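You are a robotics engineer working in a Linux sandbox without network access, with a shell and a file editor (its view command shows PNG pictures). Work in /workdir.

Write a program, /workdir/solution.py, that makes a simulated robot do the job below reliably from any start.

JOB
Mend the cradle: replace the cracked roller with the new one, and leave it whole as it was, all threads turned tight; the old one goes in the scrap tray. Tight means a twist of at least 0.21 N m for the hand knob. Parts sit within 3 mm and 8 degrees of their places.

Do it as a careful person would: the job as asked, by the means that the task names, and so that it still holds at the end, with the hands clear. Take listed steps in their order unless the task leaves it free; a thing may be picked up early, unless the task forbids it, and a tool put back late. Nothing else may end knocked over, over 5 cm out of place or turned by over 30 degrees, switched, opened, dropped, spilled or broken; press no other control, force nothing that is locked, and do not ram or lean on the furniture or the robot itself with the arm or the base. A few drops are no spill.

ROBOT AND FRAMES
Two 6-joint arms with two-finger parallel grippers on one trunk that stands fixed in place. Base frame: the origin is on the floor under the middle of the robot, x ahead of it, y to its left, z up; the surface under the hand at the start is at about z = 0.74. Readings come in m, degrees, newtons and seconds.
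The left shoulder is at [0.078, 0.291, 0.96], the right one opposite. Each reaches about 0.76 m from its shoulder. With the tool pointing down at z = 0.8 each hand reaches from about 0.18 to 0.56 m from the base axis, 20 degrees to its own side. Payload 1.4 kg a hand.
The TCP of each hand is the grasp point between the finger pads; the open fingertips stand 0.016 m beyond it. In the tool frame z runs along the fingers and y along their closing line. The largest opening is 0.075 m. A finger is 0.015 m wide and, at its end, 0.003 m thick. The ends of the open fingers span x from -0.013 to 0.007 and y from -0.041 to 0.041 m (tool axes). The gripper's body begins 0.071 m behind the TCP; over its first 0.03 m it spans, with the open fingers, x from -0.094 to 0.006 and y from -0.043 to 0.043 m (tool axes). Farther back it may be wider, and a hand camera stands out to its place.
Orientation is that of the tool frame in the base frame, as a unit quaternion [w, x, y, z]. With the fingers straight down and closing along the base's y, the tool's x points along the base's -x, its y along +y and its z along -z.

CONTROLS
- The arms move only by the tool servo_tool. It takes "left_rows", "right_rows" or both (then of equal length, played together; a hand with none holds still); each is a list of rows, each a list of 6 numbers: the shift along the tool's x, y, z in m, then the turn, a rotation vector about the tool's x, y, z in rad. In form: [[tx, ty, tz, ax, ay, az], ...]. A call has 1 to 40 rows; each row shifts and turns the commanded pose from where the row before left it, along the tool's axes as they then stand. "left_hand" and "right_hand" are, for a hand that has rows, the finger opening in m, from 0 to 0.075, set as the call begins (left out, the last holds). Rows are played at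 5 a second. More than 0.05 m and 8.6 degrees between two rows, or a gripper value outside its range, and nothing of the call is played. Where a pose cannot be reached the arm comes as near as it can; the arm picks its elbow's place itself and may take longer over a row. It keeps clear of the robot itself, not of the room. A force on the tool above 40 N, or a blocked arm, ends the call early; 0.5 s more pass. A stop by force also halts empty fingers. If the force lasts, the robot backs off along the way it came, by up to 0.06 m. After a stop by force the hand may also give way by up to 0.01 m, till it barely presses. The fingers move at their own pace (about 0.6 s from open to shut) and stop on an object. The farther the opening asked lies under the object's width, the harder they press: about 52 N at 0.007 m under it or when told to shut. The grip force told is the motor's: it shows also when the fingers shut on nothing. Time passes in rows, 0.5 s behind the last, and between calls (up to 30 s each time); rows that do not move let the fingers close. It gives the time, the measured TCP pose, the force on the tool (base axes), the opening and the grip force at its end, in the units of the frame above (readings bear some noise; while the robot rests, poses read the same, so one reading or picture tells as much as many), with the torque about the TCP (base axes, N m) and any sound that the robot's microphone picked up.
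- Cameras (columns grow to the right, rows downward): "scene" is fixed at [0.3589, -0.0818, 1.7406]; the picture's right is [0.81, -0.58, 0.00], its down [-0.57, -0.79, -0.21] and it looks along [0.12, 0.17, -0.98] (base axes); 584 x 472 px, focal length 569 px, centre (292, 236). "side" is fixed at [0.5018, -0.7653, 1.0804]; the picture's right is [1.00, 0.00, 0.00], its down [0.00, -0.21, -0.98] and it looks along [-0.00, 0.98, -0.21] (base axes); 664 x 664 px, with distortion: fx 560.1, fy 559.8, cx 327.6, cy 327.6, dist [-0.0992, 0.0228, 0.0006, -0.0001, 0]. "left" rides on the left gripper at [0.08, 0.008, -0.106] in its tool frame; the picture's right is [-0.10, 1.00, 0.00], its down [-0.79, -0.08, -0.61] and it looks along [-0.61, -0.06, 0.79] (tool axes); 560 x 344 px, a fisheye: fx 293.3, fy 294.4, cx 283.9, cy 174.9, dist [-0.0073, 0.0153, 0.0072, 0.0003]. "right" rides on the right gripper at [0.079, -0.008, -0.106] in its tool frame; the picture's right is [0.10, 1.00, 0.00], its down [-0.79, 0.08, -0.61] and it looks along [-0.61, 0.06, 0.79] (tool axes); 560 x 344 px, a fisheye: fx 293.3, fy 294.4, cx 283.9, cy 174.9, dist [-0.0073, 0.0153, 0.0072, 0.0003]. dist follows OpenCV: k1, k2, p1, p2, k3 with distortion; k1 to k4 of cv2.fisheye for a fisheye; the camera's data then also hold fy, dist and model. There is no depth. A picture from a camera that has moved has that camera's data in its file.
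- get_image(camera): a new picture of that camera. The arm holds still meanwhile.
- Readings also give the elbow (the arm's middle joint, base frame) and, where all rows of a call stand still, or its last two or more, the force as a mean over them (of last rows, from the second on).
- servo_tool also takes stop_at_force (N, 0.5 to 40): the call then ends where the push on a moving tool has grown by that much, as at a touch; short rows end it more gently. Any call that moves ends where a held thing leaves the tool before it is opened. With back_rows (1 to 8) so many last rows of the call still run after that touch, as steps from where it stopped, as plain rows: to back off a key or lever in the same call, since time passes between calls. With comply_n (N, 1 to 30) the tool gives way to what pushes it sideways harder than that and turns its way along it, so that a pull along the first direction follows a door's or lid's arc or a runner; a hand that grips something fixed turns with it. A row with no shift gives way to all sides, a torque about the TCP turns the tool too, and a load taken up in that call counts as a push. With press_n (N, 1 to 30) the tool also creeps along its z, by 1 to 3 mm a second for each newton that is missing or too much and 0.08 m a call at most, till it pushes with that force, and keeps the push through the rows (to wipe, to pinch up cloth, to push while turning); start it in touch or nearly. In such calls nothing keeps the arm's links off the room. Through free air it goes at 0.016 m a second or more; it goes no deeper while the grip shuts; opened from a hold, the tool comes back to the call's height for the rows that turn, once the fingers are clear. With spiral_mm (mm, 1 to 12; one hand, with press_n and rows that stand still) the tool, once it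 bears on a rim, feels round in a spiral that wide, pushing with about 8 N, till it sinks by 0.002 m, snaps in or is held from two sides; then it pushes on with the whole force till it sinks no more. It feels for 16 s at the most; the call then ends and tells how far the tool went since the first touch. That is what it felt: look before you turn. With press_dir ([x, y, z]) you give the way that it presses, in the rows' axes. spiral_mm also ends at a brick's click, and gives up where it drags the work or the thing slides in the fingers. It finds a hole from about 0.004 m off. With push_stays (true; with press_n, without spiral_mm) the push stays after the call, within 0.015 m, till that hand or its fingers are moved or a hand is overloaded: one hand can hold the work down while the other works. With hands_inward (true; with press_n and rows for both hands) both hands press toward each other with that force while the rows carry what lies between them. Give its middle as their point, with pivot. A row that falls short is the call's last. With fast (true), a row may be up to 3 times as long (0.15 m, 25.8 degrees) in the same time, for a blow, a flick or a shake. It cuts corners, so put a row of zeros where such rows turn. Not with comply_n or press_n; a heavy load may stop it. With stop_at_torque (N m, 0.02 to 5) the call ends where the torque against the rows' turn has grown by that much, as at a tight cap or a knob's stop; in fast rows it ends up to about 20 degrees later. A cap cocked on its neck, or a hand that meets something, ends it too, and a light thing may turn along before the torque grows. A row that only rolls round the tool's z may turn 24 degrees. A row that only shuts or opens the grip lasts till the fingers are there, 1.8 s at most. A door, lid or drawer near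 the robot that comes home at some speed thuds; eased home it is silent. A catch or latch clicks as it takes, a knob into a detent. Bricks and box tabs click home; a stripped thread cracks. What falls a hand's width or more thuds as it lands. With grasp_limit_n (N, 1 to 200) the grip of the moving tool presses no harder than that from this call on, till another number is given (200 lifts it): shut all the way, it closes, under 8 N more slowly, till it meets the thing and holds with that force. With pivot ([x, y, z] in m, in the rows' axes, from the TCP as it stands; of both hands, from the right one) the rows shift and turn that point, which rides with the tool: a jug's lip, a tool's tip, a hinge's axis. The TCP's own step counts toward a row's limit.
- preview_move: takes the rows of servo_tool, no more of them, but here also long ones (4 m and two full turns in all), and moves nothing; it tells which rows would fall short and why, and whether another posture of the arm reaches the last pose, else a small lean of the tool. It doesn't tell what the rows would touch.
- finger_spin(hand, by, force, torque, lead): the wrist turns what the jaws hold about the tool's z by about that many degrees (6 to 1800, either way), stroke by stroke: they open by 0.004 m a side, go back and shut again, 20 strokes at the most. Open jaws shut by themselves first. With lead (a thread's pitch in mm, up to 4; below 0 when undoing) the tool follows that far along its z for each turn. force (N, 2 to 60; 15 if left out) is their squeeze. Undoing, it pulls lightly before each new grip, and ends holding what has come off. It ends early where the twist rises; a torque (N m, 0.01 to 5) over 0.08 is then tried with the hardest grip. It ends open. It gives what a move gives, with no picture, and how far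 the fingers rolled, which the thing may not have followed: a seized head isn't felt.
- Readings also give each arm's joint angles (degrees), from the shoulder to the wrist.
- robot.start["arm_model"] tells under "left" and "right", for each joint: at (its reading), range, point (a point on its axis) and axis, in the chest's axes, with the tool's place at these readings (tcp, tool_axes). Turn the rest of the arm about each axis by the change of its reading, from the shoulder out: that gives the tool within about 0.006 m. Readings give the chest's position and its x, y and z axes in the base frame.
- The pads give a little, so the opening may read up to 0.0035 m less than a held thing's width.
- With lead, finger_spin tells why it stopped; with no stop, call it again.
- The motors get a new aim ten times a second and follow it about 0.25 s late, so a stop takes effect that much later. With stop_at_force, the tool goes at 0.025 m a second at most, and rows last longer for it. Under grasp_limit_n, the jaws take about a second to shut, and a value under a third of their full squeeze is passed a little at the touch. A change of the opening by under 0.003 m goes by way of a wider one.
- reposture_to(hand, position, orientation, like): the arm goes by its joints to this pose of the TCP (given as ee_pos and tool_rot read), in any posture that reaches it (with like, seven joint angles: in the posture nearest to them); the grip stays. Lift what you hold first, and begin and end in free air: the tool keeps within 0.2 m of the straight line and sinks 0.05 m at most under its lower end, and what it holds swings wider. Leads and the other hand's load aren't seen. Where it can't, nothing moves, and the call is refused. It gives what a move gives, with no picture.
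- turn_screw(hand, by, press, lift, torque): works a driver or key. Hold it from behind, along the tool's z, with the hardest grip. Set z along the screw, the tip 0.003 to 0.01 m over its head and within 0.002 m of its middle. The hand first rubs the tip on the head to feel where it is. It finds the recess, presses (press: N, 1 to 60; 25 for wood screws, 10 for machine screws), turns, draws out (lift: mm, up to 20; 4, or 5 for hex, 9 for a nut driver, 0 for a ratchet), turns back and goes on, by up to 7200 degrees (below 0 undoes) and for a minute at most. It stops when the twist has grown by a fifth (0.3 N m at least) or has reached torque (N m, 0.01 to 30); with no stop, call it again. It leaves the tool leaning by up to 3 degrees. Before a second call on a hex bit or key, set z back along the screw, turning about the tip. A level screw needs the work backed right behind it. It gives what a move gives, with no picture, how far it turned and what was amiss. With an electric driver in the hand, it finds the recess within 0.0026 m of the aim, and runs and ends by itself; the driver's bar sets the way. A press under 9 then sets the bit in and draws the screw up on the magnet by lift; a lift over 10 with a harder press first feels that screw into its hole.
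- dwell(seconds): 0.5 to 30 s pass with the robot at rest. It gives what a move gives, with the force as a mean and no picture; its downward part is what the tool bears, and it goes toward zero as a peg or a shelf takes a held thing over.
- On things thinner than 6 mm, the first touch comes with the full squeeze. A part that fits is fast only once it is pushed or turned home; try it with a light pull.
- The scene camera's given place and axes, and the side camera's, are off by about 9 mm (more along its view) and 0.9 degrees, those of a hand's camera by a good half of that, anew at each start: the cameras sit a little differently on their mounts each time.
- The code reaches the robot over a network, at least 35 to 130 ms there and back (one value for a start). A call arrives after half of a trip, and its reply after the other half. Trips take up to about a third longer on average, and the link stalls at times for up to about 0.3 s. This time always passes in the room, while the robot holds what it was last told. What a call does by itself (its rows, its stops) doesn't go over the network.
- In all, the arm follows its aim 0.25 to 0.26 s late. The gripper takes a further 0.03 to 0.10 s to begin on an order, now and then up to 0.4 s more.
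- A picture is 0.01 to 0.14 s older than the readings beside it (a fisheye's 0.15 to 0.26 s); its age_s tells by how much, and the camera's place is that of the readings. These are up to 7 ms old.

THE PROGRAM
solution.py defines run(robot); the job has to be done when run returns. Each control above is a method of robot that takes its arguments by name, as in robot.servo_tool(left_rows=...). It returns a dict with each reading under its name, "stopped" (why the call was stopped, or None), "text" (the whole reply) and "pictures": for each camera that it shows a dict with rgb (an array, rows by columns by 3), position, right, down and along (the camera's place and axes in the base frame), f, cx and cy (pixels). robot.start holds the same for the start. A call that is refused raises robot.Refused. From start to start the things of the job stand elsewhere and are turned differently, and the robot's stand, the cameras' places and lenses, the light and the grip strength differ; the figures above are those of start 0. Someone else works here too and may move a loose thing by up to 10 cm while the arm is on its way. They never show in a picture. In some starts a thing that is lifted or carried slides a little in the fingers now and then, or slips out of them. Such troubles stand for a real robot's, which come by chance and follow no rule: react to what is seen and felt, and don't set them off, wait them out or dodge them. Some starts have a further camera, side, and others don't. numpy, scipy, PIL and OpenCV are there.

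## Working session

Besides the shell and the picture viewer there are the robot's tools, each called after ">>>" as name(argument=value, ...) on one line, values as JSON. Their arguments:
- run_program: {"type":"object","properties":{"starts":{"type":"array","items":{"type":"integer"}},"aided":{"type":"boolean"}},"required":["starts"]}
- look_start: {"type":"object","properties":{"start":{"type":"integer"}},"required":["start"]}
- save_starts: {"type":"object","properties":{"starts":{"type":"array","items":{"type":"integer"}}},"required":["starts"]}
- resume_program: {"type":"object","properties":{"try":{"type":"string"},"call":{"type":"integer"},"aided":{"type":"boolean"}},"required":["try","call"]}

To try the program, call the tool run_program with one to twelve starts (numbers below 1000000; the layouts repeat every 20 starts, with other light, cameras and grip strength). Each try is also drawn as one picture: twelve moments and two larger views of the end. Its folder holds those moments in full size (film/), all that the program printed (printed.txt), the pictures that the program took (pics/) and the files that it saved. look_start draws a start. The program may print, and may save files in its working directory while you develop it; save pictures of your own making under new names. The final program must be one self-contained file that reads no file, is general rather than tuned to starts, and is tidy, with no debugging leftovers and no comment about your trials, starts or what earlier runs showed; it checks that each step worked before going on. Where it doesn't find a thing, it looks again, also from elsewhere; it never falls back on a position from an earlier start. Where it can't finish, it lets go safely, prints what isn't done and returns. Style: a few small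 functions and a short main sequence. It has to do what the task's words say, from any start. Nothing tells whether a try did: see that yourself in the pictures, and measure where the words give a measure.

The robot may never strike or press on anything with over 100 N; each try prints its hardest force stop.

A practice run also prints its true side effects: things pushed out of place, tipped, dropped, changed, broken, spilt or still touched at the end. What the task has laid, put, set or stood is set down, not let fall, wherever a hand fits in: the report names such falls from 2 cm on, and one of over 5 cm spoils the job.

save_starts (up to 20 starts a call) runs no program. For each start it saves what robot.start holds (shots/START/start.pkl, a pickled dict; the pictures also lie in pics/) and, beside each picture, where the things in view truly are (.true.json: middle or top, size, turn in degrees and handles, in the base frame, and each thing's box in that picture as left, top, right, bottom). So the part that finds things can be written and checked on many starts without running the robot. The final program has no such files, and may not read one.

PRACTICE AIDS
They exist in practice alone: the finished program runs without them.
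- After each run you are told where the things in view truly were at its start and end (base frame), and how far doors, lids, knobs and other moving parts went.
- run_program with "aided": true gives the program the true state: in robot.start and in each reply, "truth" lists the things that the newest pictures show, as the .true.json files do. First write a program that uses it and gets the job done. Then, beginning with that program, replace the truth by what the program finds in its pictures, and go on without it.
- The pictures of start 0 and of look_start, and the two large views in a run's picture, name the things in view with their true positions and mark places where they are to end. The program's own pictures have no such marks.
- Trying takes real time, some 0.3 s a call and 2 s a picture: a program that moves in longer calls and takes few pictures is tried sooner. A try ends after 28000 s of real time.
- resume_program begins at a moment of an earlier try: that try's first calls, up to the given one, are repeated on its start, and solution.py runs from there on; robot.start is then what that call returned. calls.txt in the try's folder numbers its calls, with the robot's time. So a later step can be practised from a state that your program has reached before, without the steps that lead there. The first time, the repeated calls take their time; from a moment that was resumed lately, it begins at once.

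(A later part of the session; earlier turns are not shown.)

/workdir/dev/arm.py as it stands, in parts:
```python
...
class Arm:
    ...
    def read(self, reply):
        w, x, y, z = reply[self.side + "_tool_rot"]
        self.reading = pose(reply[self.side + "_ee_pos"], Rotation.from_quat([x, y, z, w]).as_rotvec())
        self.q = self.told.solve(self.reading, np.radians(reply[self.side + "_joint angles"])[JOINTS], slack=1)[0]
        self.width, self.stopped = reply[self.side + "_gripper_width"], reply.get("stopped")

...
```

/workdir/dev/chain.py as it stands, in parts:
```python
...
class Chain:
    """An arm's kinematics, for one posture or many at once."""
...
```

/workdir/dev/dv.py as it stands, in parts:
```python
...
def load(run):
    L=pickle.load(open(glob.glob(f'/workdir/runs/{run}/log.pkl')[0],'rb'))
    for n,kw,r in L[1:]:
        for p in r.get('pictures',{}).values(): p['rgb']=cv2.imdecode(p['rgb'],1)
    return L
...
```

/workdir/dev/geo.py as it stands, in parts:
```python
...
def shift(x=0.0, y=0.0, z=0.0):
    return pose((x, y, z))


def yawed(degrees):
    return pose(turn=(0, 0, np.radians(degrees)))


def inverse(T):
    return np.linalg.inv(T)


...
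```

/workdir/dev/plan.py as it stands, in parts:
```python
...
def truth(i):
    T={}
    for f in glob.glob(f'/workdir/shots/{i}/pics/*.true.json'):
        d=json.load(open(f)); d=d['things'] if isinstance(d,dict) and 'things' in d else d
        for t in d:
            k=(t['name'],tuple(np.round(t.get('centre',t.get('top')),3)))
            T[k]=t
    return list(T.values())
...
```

```bash
cd /workdir/dev; cat ex6.py; cat dv.py; cat fake.py; cat t7.py
```

```text
DOWN = np.diag([-1.0, 1, -1, 1])
def pointing(arm, point, tilt=0, yaw=0, lean=0):
    at = shift(*point)
    return at @ pose(turn=(0, 0, arm.true.azimuth(at))) @ pose(turn=np.radians([lean, -tilt, 0])) @ yawed(yaw) @ DOWN
def park(arm):
    g = 1 if arm.side == "left" else -1
    T = arm.tool.copy(); T[2, 3] = 1.0
    q0 = arm.true.solve(T, arm.q)[0]
    q1 = arm.told.solve(pointing(arm, (0.18, g * 0.49, 1.02)))[0]
    arm.follow([q0, q1])
def job(R):
    arms = {s: Arm(R, s) for s in ("left", "right")}
    for a in arms.values(): park(a); R.say("parked", a.reading[:3, 3], np.degrees(a.lead[1]))
    R.get_image(camera="scene")
    c = things(R, "roller cradle")[0]; W = shift(*c["centre"][:2], TABLE) @ yawed(c["yaw"])
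    out = {}
    for s, a in arms.items():
        if np.hypot(*(W[:2, 3] - a.true.points[0, :2])) > 0.64: continue
        first = True
        for x, d, extra, yaw, lean in ((0, .13, 5, 0, 0), (.06, .11, 0, 45, 0), (-.06, .11, 0, -45, 0), (0, .10, 25, 0, 15), (0, .10, 0, 0, -15), (-.05, .08, 10, 70, 0), (.05, .08, 10, -70, 0), (0, .07, 0, 0, 0)):
            for tilt in range(0, 60, 3):
                T = pointing(a, apply(W, [x, 0, 0.06]), tilt + extra, yaw, lean) @ shift(z=-d)
                T[2, 3] = max(T[2, 3], 0.89)
                q, ok = a.true.solve(T)
                if ok and q[2] > 0.5: break
            if first:
                a.follow([a.true.solve(shift(z=0.06) @ T, q)[0], q]); first = False
            else: a.follow([q])
            m = [a.miss(T)]
            for _ in range(3):
                a.follow(a.line(T)); m.append(a.miss(T))
            R.say(s, tilt + extra, "miss", np.array(m) * 1000, "lead", np.degrees(a.lead[1]))
            R.get_image(camera=s)
        for way in ((0, 0, 0.02), (0, 0, -0.02), (0.002, 0, 0), (0, 0.002, 0), (0, 0, 0.002), (-0.002, 0, 0), (0, 0, -0.015)):
            T = shift(*way) @ a.tool; a.follow(a.line(T, 0.004)); R.say("  step", way, err(a.tool, T))
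        park(a)
for _f in('head','geo','chain','arm','shapes','fitting','things'): exec(open(f'/workdir/dev/{_f}.py').read())
import pickle,glob,time,sys,json
np.set_printoptions(precision=2,suppress=True,linewidth=220)
def qp(r,s):
    q=r[s+'_tool_rot']; T=shift(*r[s+'_ee_pos']); T[:3,:3]=Rotation.from_quat(q[1:]+q[:1]).as_matrix(); return T
def draw(view,rgb,parts,hiding=(),sc=2,im=None,col=(0,0,255)):
    if im is None: im=cv2.resize(rgb[...,::-1],None,fx=sc,fy=sc,interpolation=cv2.INTER_CUBIC)
    for p in parts:
        if not p.paint: continue
        P,_=visible_outline(view,p,list(parts)+list(hiding))
        for u in view.pixels(P): cv2.circle(im,tuple(((u+.5)*sc*16-8).astype(int)),11,col,-1,cv2.LINE_AA,4)
    return im
def grid(ims,cols,name='/workdir/v/a.png'):
    ims=list(ims); H=max(i.shape[0] for i in ims); W=max(i.shape[1] for i in ims)
    ims=[np.pad(i,((0,H-i.shape[0]),(0,W-i.shape[1]),(0,0))) for i in ims]
    while len(ims)%cols: ims.append(ims[0]*0)
    cv2.imwrite(name,np.vstack([np.hstack(ims[i:i+cols]) for i in range(0,len(ims),cols)]))
def load(run):
    L=pickle.load(open(glob.glob(f'/workdir/runs/{run}/log.pkl')[0],'rb'))
    for n,kw,r in L[1:]:
        for p in r.get('pictures',{}).values(): p['rgb']=cv2.imdecode(p['rgb'],1)
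    return L
def shots(L):
    last=L[0][2]
    for i,(t,kw,r) in enumerate(L):
        if 'left_ee_pos' in r: last=r
        if i:
            for c,p in r.get('pictures',{}).items(): yield i,c,p,last,r.get('truth')
def err(A, B): return np.r_[(A[:3, 3] - B[:3, 3]) * 1000, np.degrees(rotvec(A @ inverse(B)))]
def history(L,side):
    """true commanded posture (assuming it starts at the first reading) and readings"""
    ch=Chain(L[0][2],side); C=qp(L[0][2],side); q=ch.rest.copy(); c=q.copy(); out=[]
    for i,(n,kw,r) in enumerate(L):
        if kw.get(side+'_rows'):
            for row in kw[side+'_rows']:
                C=C@pose(row[:3],row[3:]); c=ch.solve(C,c,slack=1)[0]
            q=ch.solve(qp(r,side),np.radians(r[side+'_joint angles'])[JOINTS],slack=1)[0]
            if r['stopped']: C=qp(r,side); c=q
            out.append((i,np.degrees(c),np.degrees(q),np.array(r[side+'_joint angles'])[JOINTS],len(kw[side+'_rows']),r))
    return out
def plot(x,y,cols=None,line=True,W=300,H=170,step=1):
    im=np.full((H,W,3),255,np.uint8); x=np.array(x,float);y=np.array(y,float)
    f=lambda v,a,n:(v-a.min())/max(np.ptp(a),1e-9)*(n-30)+15
    for g in np.arange(np.ceil(y.min()/step),y.max()/step)*step:
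        yy=int(H-f(g,y,H)); cv2.line(im,(0,yy),(W,yy),(210,210,210)); cv2.putText(im,'%g'%g,(0,yy),0,.35,(0,0,0))
    P=np.c_[f(x,x,W),H-f(y,y,H)].astype(np.int32)
    if line: cv2.polylines(im,[P],False,(120,120,120),1,cv2.LINE_AA)
    for i,p in enumerate(P): cv2.circle(im,tuple(map(int,p)),2,(0,0,0) if cols is None else cols[i],-1)
    cv2.rectangle(im,(0,0),(W-1,H-1),(0,0,0)); return im
# kinematic stand-in for syntax checks
import pickle,sys,json,glob,numpy as np
exec(open('/workdir/solution.py').read())
class Fake:
    class Refused(Exception): pass
    def __init__(s,i):
        s.start=pickle.load(open(f'/workdir/shots/{i}/start.pkl','rb')); s.r=dict(s.start); s.ch={k:Chain(s.start,k) for k in('left','right')}
        T={}
        for f in glob.glob(f'/workdir/shots/{i}/pics/*.true.json'):
            d=json.load(open(f)); d=d['things'] if isinstance(d,dict) else d
            for t in d: T[(t['name'],str(t.get('centre')))]=t
        s.r['truth']=s.start['truth']=list(T.values()); s.q={k:c.rest.copy() for k,c in s.ch.items()}; s.T={k:c.tool.copy() for k,c in s.ch.items()}; s.r['stopped']=None
    def servo_tool(s,**kw):
        for k in s.ch:
            rows=kw.get(k+'_rows')
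            if rows:
                assert len(rows)<=40
                for r in rows:
                    m=3 if kw.get('fast') else 1
                    assert np.linalg.norm(r[:3])<.05*m and np.linalg.norm(r[3:])<.15*m,r
                    s.T[k]=s.T[k]@pose(r[:3],r[3:]); c,ok=s.ch[k].solve(s.T[k],s.q[k],slack=.1); assert ok
                    s.q[k]=np.clip(s.q[k],c-FRICTION*1.2,c+FRICTION*.9)
                T=s.ch[k].forward(s.q[k]); x,y,z,w=Rotation.from_matrix(T[:3,:3]).as_quat()
                s.r={**s.r,k+'_ee_pos':T[:3,3].tolist(),k+'_tool_rot':[w,x,y,z],k+'_joint angles':np.degrees(np.insert(s.q[k],2,0)).tolist(),'time_s':s.r['time_s']+.2*len(rows)+.6,'pictures':{}}
        return s.r
    def get_image(s,camera): return {'pictures':{camera:s.start['pictures'][camera]}}
if __name__=='__main__':
    import os; os.chdir('/tmp'); run(Fake(int(sys.argv[1]))); print(open('notes.txt').read())
exec(open('/workdir/dev/dv.py').read())
OUT={};ims=[]
for run in sorted(glob.glob('../runs/007*')):
    run=run.split('/')[-1]; L=load(run); S=list(shots(L)); cr=[t for t in L[0][2]['truth'] if t['name']=='roller cradle'][0]
    W=shift(*cr['centre'][:2],.74)@yawed(cr['yaw'])
    for side in('left','right'):
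        X=[s for s in S if s[1]==side]
        if not X: continue
        V=[View(s[2]) for s in X]; ch=Chain(L[0][2],side); M=[]
        for sel in (X[:4],X[4:],X):
            s=sel[0]; rgb=np.max([x[2]['rgb'] for x in sel],0); v=View({**s[2],'rgb':rgb}); F=fingers(s[3][side+'_gripper_width'],'dark')
            M.append(fit(v,inverse(v.pose)@qp(s[3],side),F,(.005,.005,.005,.35,.35,.35),span=18))
        m=M[-1].pose; rec=[]; ims.append(draw(v,rgb,placed(m,F),sc=1)[110:310,80:490])
        for v,s in zip(V,X):
            R=qp(s[3],side); hid=placed(m,fingers(s[3][side+'_gripper_width'])+[Part(PALM,np.eye(4))])
            g=fit(v,m@inverse(R)@W,whole_cradle(),(.02,.02,.02,5,5,5),hid,span=45)
            q=ch.solve(R,np.radians(s[3][side+'_joint angles'])[JOINTS],slack=1)[0]
            rec.append((q,W@inverse(g.pose)@m,g.share(),sum(g.seen)))
        print(run,side,'mount',np.array([f.share() for f in M]),err(inverse(M[0].pose),inverse(M[1].pose)),inverse(m)[:3,3]*1000,flush=True)
        OUT[run,side]=(ch,rec)
grid(ims,4)
pickle.dump({k:v[1] for k,v in OUT.items()},open('err.pkl','wb'))
```

View /workdir/start0/pics/000_scene.png

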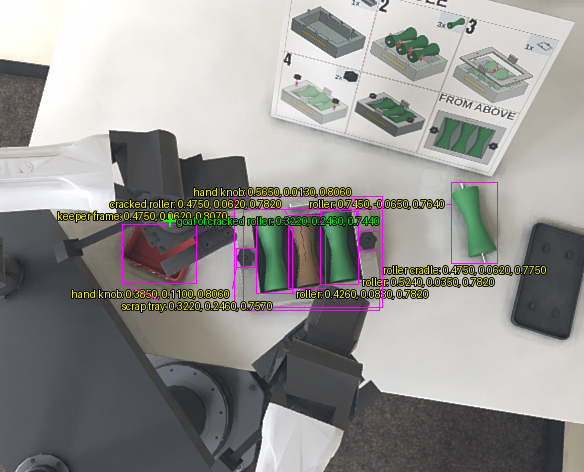

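```bash
cd /workdir/dev; cat t3.py | head -60; cat plan.py; cat t10.py; ls ../runs ../v
```

```text
exec(open('/workdir/dev/dv.py').read())
D=pickle.load(open('err.pkl','rb')); st=pickle.load(open('../shots/0/start.pkl','rb'))
tot={}
for (run,side),rec in D.items():
    if run=='007_start3' and side=='right': continue
    ch=Chain(st,side); rest=ch.rest.copy(); Q=np.array([r[0] for r in rec]); S=np.array([r[1] for r in rec])
    def model(x,Q):
        ch.rest=rest; ch.base=pose(x[6:9],x[9:12]); q=Q+x[:6]
        T=ch.forward(Q); Lk=ch.links(Q)
        ax=np.einsum('njab,jb->nja',Lk[...,:3,:3],ch.axes); pt=np.einsum('njab,jb->nja',Lk[...,:3,:3],ch.points)+Lk[...,:3,3]
        com=apply(T,[[-.04,0,-.1]]); tq=(np.cross(com-pt,[0,0,-1])*ax).sum(-1)
        return ch.forward(q+tq*x[12:18]+x[18:24]*(Q-Q.mean(0)))@pose(x[24:27],x[27:30])
    line=''
    for nm,sig in(('dq',[.05]*6+[.002]*3+[0,0,.01]+[0]*18),('sag',[.05]*6+[.002]*3+[0,0,.01]+[0,.05,.05,.1,.1,.1]+[0]*12),('gain',[.05]*6+[.002]*3+[0,0,.01]+[0]*6+[.01]*6+[0]*6),('tool',[.05]*6+[.002]*3+[0,0,.01]+[0]*12+[.001]*3+[.007]*3)):
        sig=np.array(sig)
        def res(x): T=model(x*sig,Q); return np.c_[(T-S)[:,:3,3]*1000,np.degrees(rotvec(T@inverse(S)))]
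        r=optimize.least_squares(lambda x:np.r_[(res(x)/[.7,.7,.7,.25,.25,.25]).ravel(),x],np.zeros(30)); e=res(r.x); tot.setdefault(nm,[]).append(e)
        if nm=='dq': line=f'{np.degrees((r.x*sig)[:6]).round(1)} rms {e.std(0)}'
        if nm=='sag': line+=f' sag {np.degrees((r.x*sig)[13:18]).round(1)}'
        if nm=='tool': line+=f' tool {((r.x*sig)[24:27]*1000).round(1)}{np.degrees((r.x*sig)[27:]).round(1)}'
    print(run[9:],side[0],line)
for k,v in tot.items(): print(k,np.vstack(v).std(0))
exec(open('/workdir/dev/dv.py').read())
import json
def truth(i):
    T={}
    for f in glob.glob(f'/workdir/shots/{i}/pics/*.true.json'):
        d=json.load(open(f)); d=d['things'] if isinstance(d,dict) and 'things' in d else d
        for t in d:
            k=(t['name'],tuple(np.round(t.get('centre',t.get('top')),3)))
            T[k]=t
    return list(T.values())
def px(p): return np.array([ (0.65-p[1])*300, (0.95-p[0])*300])
if __name__=='__main__':
  ims=[]
  for i in range(20):
    st=pickle.load(open(f'/workdir/shots/{i}/start.pkl','rb')); v=View(st['pictures']['scene'])
    X,Y=np.meshgrid(0.95-np.arange(300)/300,0.65-np.arange(460)/300,indexing='ij')
    P=np.dstack([X,Y,X*0+.74]); im=np.nan_to_num(v.sample(st['pictures']['scene']['rgb'].astype(np.float32),apply(inverse(v.pose),P)))[...,::-1].astype(np.uint8).copy()
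    for t in truth(i):
        if 'centre' not in t: continue
        c=apply(shift(*t['centre'])@yawed(t['yaw']),np.c_[rectangle(t['size'][0]/2,t['size'][1]/2),np.zeros(4)])
        cv2.polylines(im,[np.array([px(p) for p in c]).astype(np.int32)],True,(255,0,0),1)
    for y in(-.3,.3):
        for r in(.485,.62): cv2.circle(im,tuple(px([.06,y]).astype(int)),int(r*300),(0,255,255),1)
    cv2.putText(im,str(i),(3,14),0,0.5,(0,0,255),1); ims.append(im)
  grid(ims,4)
  for t in truth(0): print({k:v for k,v in t.items() if k!='box'})
exec(open('/workdir/dev/dv.py').read())
S=pickle.load(open('parked.pkl','rb'))
for i in range(20):
    if i not in S: S[i]=(pickle.load(open(f'/workdir/shots/{i}/start.pkl','rb'))['pictures']['scene'],None)
CELL=.004
X,Y=np.meshgrid(np.arange(0,1,CELL),np.arange(-.9,.7,CELL),indexing='ij')
ims=[]
for i in range(20):
    v=View(S[i][0]); P=apply(inverse(v.pose),np.dstack([X,Y,X*0+.74]))
    r,g,b=np.moveaxis(v.rgb,-1,0); val=v.rgb.max(2)+.05
    green=(g-np.maximum(r,b))/val>.15; red=(r-g)/val>.42; brown=((r-b)/val>.25)&((r-g)/val>.14)&~red&(g>b)
    lum=np.log(cv2.GaussianBlur(v.rgb.mean(2),(0,0),.7)+.1); edge=np.hypot(*np.gradient(lum))>.016
    o=np.zeros(v.rgb.shape,np.float32)+.9; o[edge]=.6; o[val<.5]=.2; o[green]=(0,1,0); o[red]=(0,0,1); o[brown]=(0,.5,1)
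    ims.append((np.nan_to_num(v.sample(o,P))*255).astype(np.uint8)[::-1,::-1].copy())
grid(ims,4)
../runs:
002_start6
003_start6
004_start6
005_start6
006_start0
006_start15
006_start2
007_start0
007_start1
007_start10
007_start12
007_start17
007_start19
007_start2
007_start3
007_start4
007_start5
007_start7
007_start9
008_start2
008_start4

../v:
a.png
b.png
card.png
card2.png
scenes0.png
scenes1.png
scenes2.png
scenes3.png
```

View /workdir/v/card2.png

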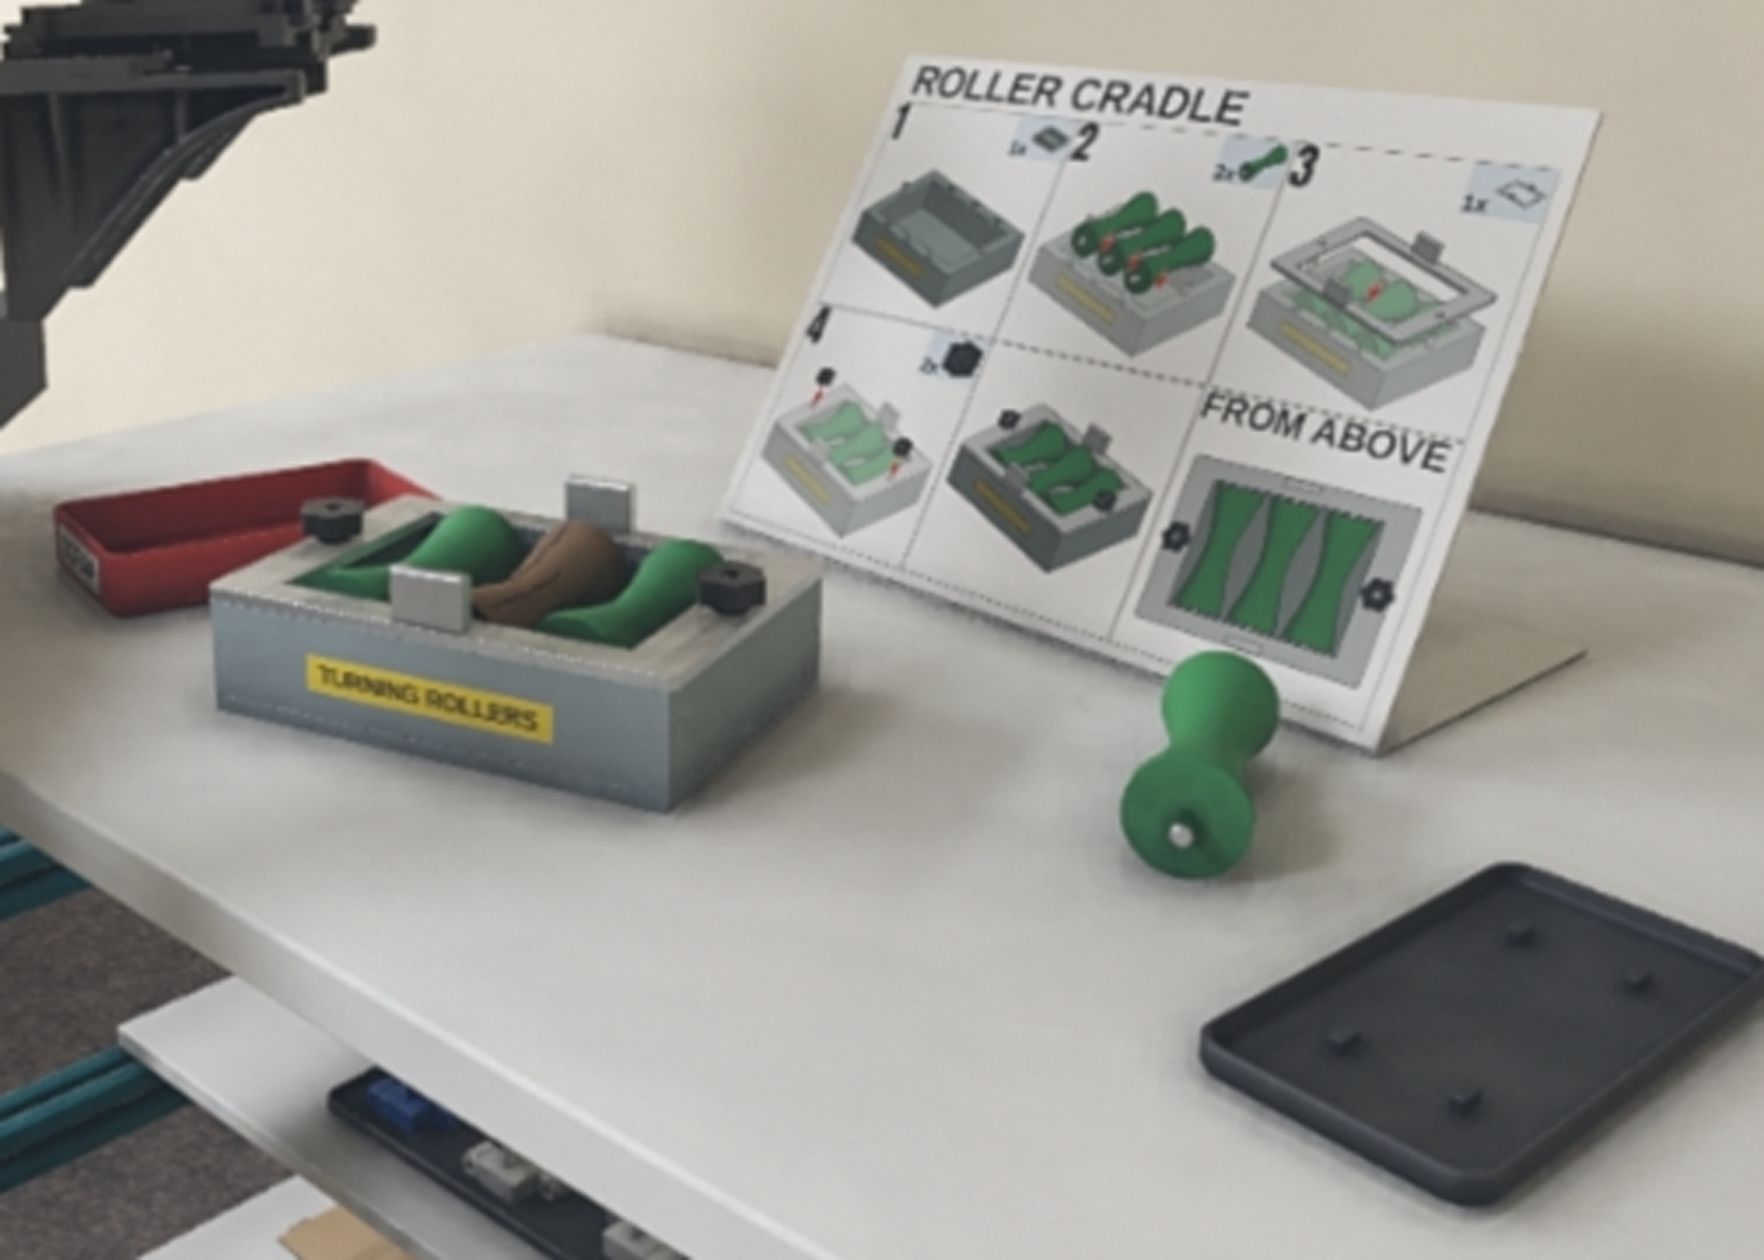

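```bash
cd /workdir/dev; cat > /tmp/a.py <<'E'
exec(open('/workdir/dev/plan.py').read().split("if __name__")[0])
for i in range(20):
    T=truth(i); g=lambda n:[t for t in T if t['name']==n]
    c=g('roller cradle')[0]; W=shift(*c['centre'][:2],.74)@yawed(c['yaw']); B=inverse(W)
    sh={'L':np.array([.06,.3]),'R':np.array([.06,-.3])}
    st=pickle.load(open(f'/workdir/shots/{i}/start.pkl','rb')); sh={k:Chain(st,s).points[0,:2] for k,s in(('L','left'),('R','right'))}
    def r(p): return '%.2f/%.2f'%tuple(np.hypot(*(np.array(p[:2])-sh[k])) for k in 'LR')
    new=[t for t in g('roller') if np.hypot(*(np.array(t['centre'][:2])-W[:2,3]))>.1][0]
    sc=g('scrap tray')[0]
    print(i,'c',np.round(c['centre'][:2],2),round(c['yaw']),r(c['centre']),'knobs',*[r(k['centre']) for k in g('hand knob')],'new',np.round(new['centre'],3),round(new['yaw']),r(new['centre']),'scrap',np.round(sc['centre'][:2],2),round(sc['yaw']),r(sc['centre']))
print(sh)
E
python /tmp/a.py; python plan.py >/dev/null
```

```text
0 c [0.48 0.06] -28 0.48/0.55 knobs 0.38/0.52 0.58/0.59 new [ 0.74 -0.07  0.76] -24 0.78/0.72 scrap [0.32 0.25] -60 0.27/0.61
1 c [0.48 0.11] -22 0.46/0.59 knobs 0.36/0.56 0.56/0.64 new [ 0.59 -0.12  0.76] -137 0.67/0.56 scrap [0.26 0.29] -84 0.20/0.63
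2 c [ 0.44 -0.04] -1 0.51/0.46 knobs 0.44/0.38 0.59/0.55 new [ 0.74 -0.21  0.77] -145 0.85/0.69 scrap [0.3 0.2] -51 0.26/0.55
3 c [0.5  0.05] -7 0.50/0.56 knobs 0.41/0.50 0.60/0.64 new [ 0.76 -0.11  0.77] 85 0.81/0.72 scrap [0.23 0.4 ] -67 0.20/0.72
4 c [0.43 0.11] -33 0.41/0.55 knobs 0.31/0.54 0.51/0.57 new [ 0.63 -0.03  0.76] 48 0.66/0.63 scrap [0.23 0.24] -28 0.18/0.56
5 c [0.49 0.13] -72 0.46/0.61 knobs 0.40/0.66 0.53/0.57 new [ 0.75 -0.18  0.77] 99 0.84/0.70 scrap [0.28 0.28] -17 0.22/0.62
6 c [ 0.43 -0.22] -72 0.64/0.38 knobs 0.54/0.38 0.74/0.40 new [ 0.33 -0.45  0.76] 102 0.80/0.31 scrap [0.31 0.03] -112 0.37/0.41
7 c [ 0.47 -0.37] -81 0.78/0.41 knobs 0.69/0.39 0.88/0.45 new [ 0.5  -0.65  0.76] -80 1.05/0.56 scrap [0.46 0.08] -108 0.46/0.55
8 c [0.48 0.09] -34 0.47/0.57 knobs 0.37/0.56 0.57/0.60 new [ 0.64 -0.09  0.76] 77 0.70/0.62 scrap [0.26 0.22] -39 0.21/0.56
9 c [0.5  0.06] -24 0.51/0.57 knobs 0.40/0.53 0.61/0.62 new [ 0.75 -0.23  0.77] -168 0.87/0.69 scrap [0.27 0.16] -51 0.25/0.51
10 c [ 0.29 -0.24] -95 0.58/0.24 knobs 0.50/0.29 0.68/0.22 new [ 0.33 -0.53  0.77] 0 0.87/0.35 scrap [0.36 0.1 ] -102 0.36/0.50
11 c [0.5  0.02] -11 0.53/0.55 knobs 0.43/0.48 0.62/0.62 new [ 0.6  -0.26  0.77] 83 0.78/0.54 scrap [0.28 0.19] -23 0.24/0.54
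12 c [0.49 0.04] -9 0.51/0.55 knobs 0.41/0.49 0.60/0.62 new [ 0.79 -0.21  0.77] -130 0.89/0.73 scrap [0.26 0.18] -55 0.23/0.52
13 c [0.51 0.03] -38 0.52/0.56 knobs 0.42/0.54 0.62/0.60 new [ 0.66 -0.12  0.76] 1 0.73/0.62 scrap [0.3 0.2] -31 0.26/0.56
14 c [ 0.35 -0.28] -35 0.64/0.29 knobs 0.56/0.22 0.74/0.37 new [ 0.49 -0.59  0.76] -160 0.99/0.52 scrap [ 0.33 -0.03] -73 0.43/0.38
15 c [ 0.44 -0.06] -60 0.52/0.45 knobs 0.42/0.47 0.62/0.46 new [ 0.56 -0.21  0.77] -65 0.71/0.51 scrap [0.33 0.18] -31 0.30/0.55
16 c [ 0.43 -0.39] -145 0.78/0.38 knobs 0.78/0.46 0.80/0.32 new [ 0.49 -0.61  0.76] -82 1.01/0.53 scrap [ 0.43 -0.11] -111 0.55/0.42
17 c [ 0.49 -0.08] -39 0.57/0.49 knobs 0.47/0.46 0.67/0.53 new [ 0.61 -0.22  0.76] -51 0.76/0.56 scrap [0.19 0.2 ] -74 0.17/0.51
18 c [0.5  0.06] -98 0.50/0.57 knobs 0.48/0.65 0.55/0.50 new [ 0.62 -0.16  0.76] 60 0.72/0.57 scrap [0.32 0.23] -20 0.27/0.59
19 c [ 0.36 -0.28] -31 0.65/0.30 knobs 0.56/0.23 0.74/0.39 new [ 0.44 -0.71  0.77] -151 1.08/0.56 scrap [0.35 0.01] -78 0.41/0.42
{'L': array([0.06, 0.3 ]), 'R': array([ 0.06, -0.3 ])}
```

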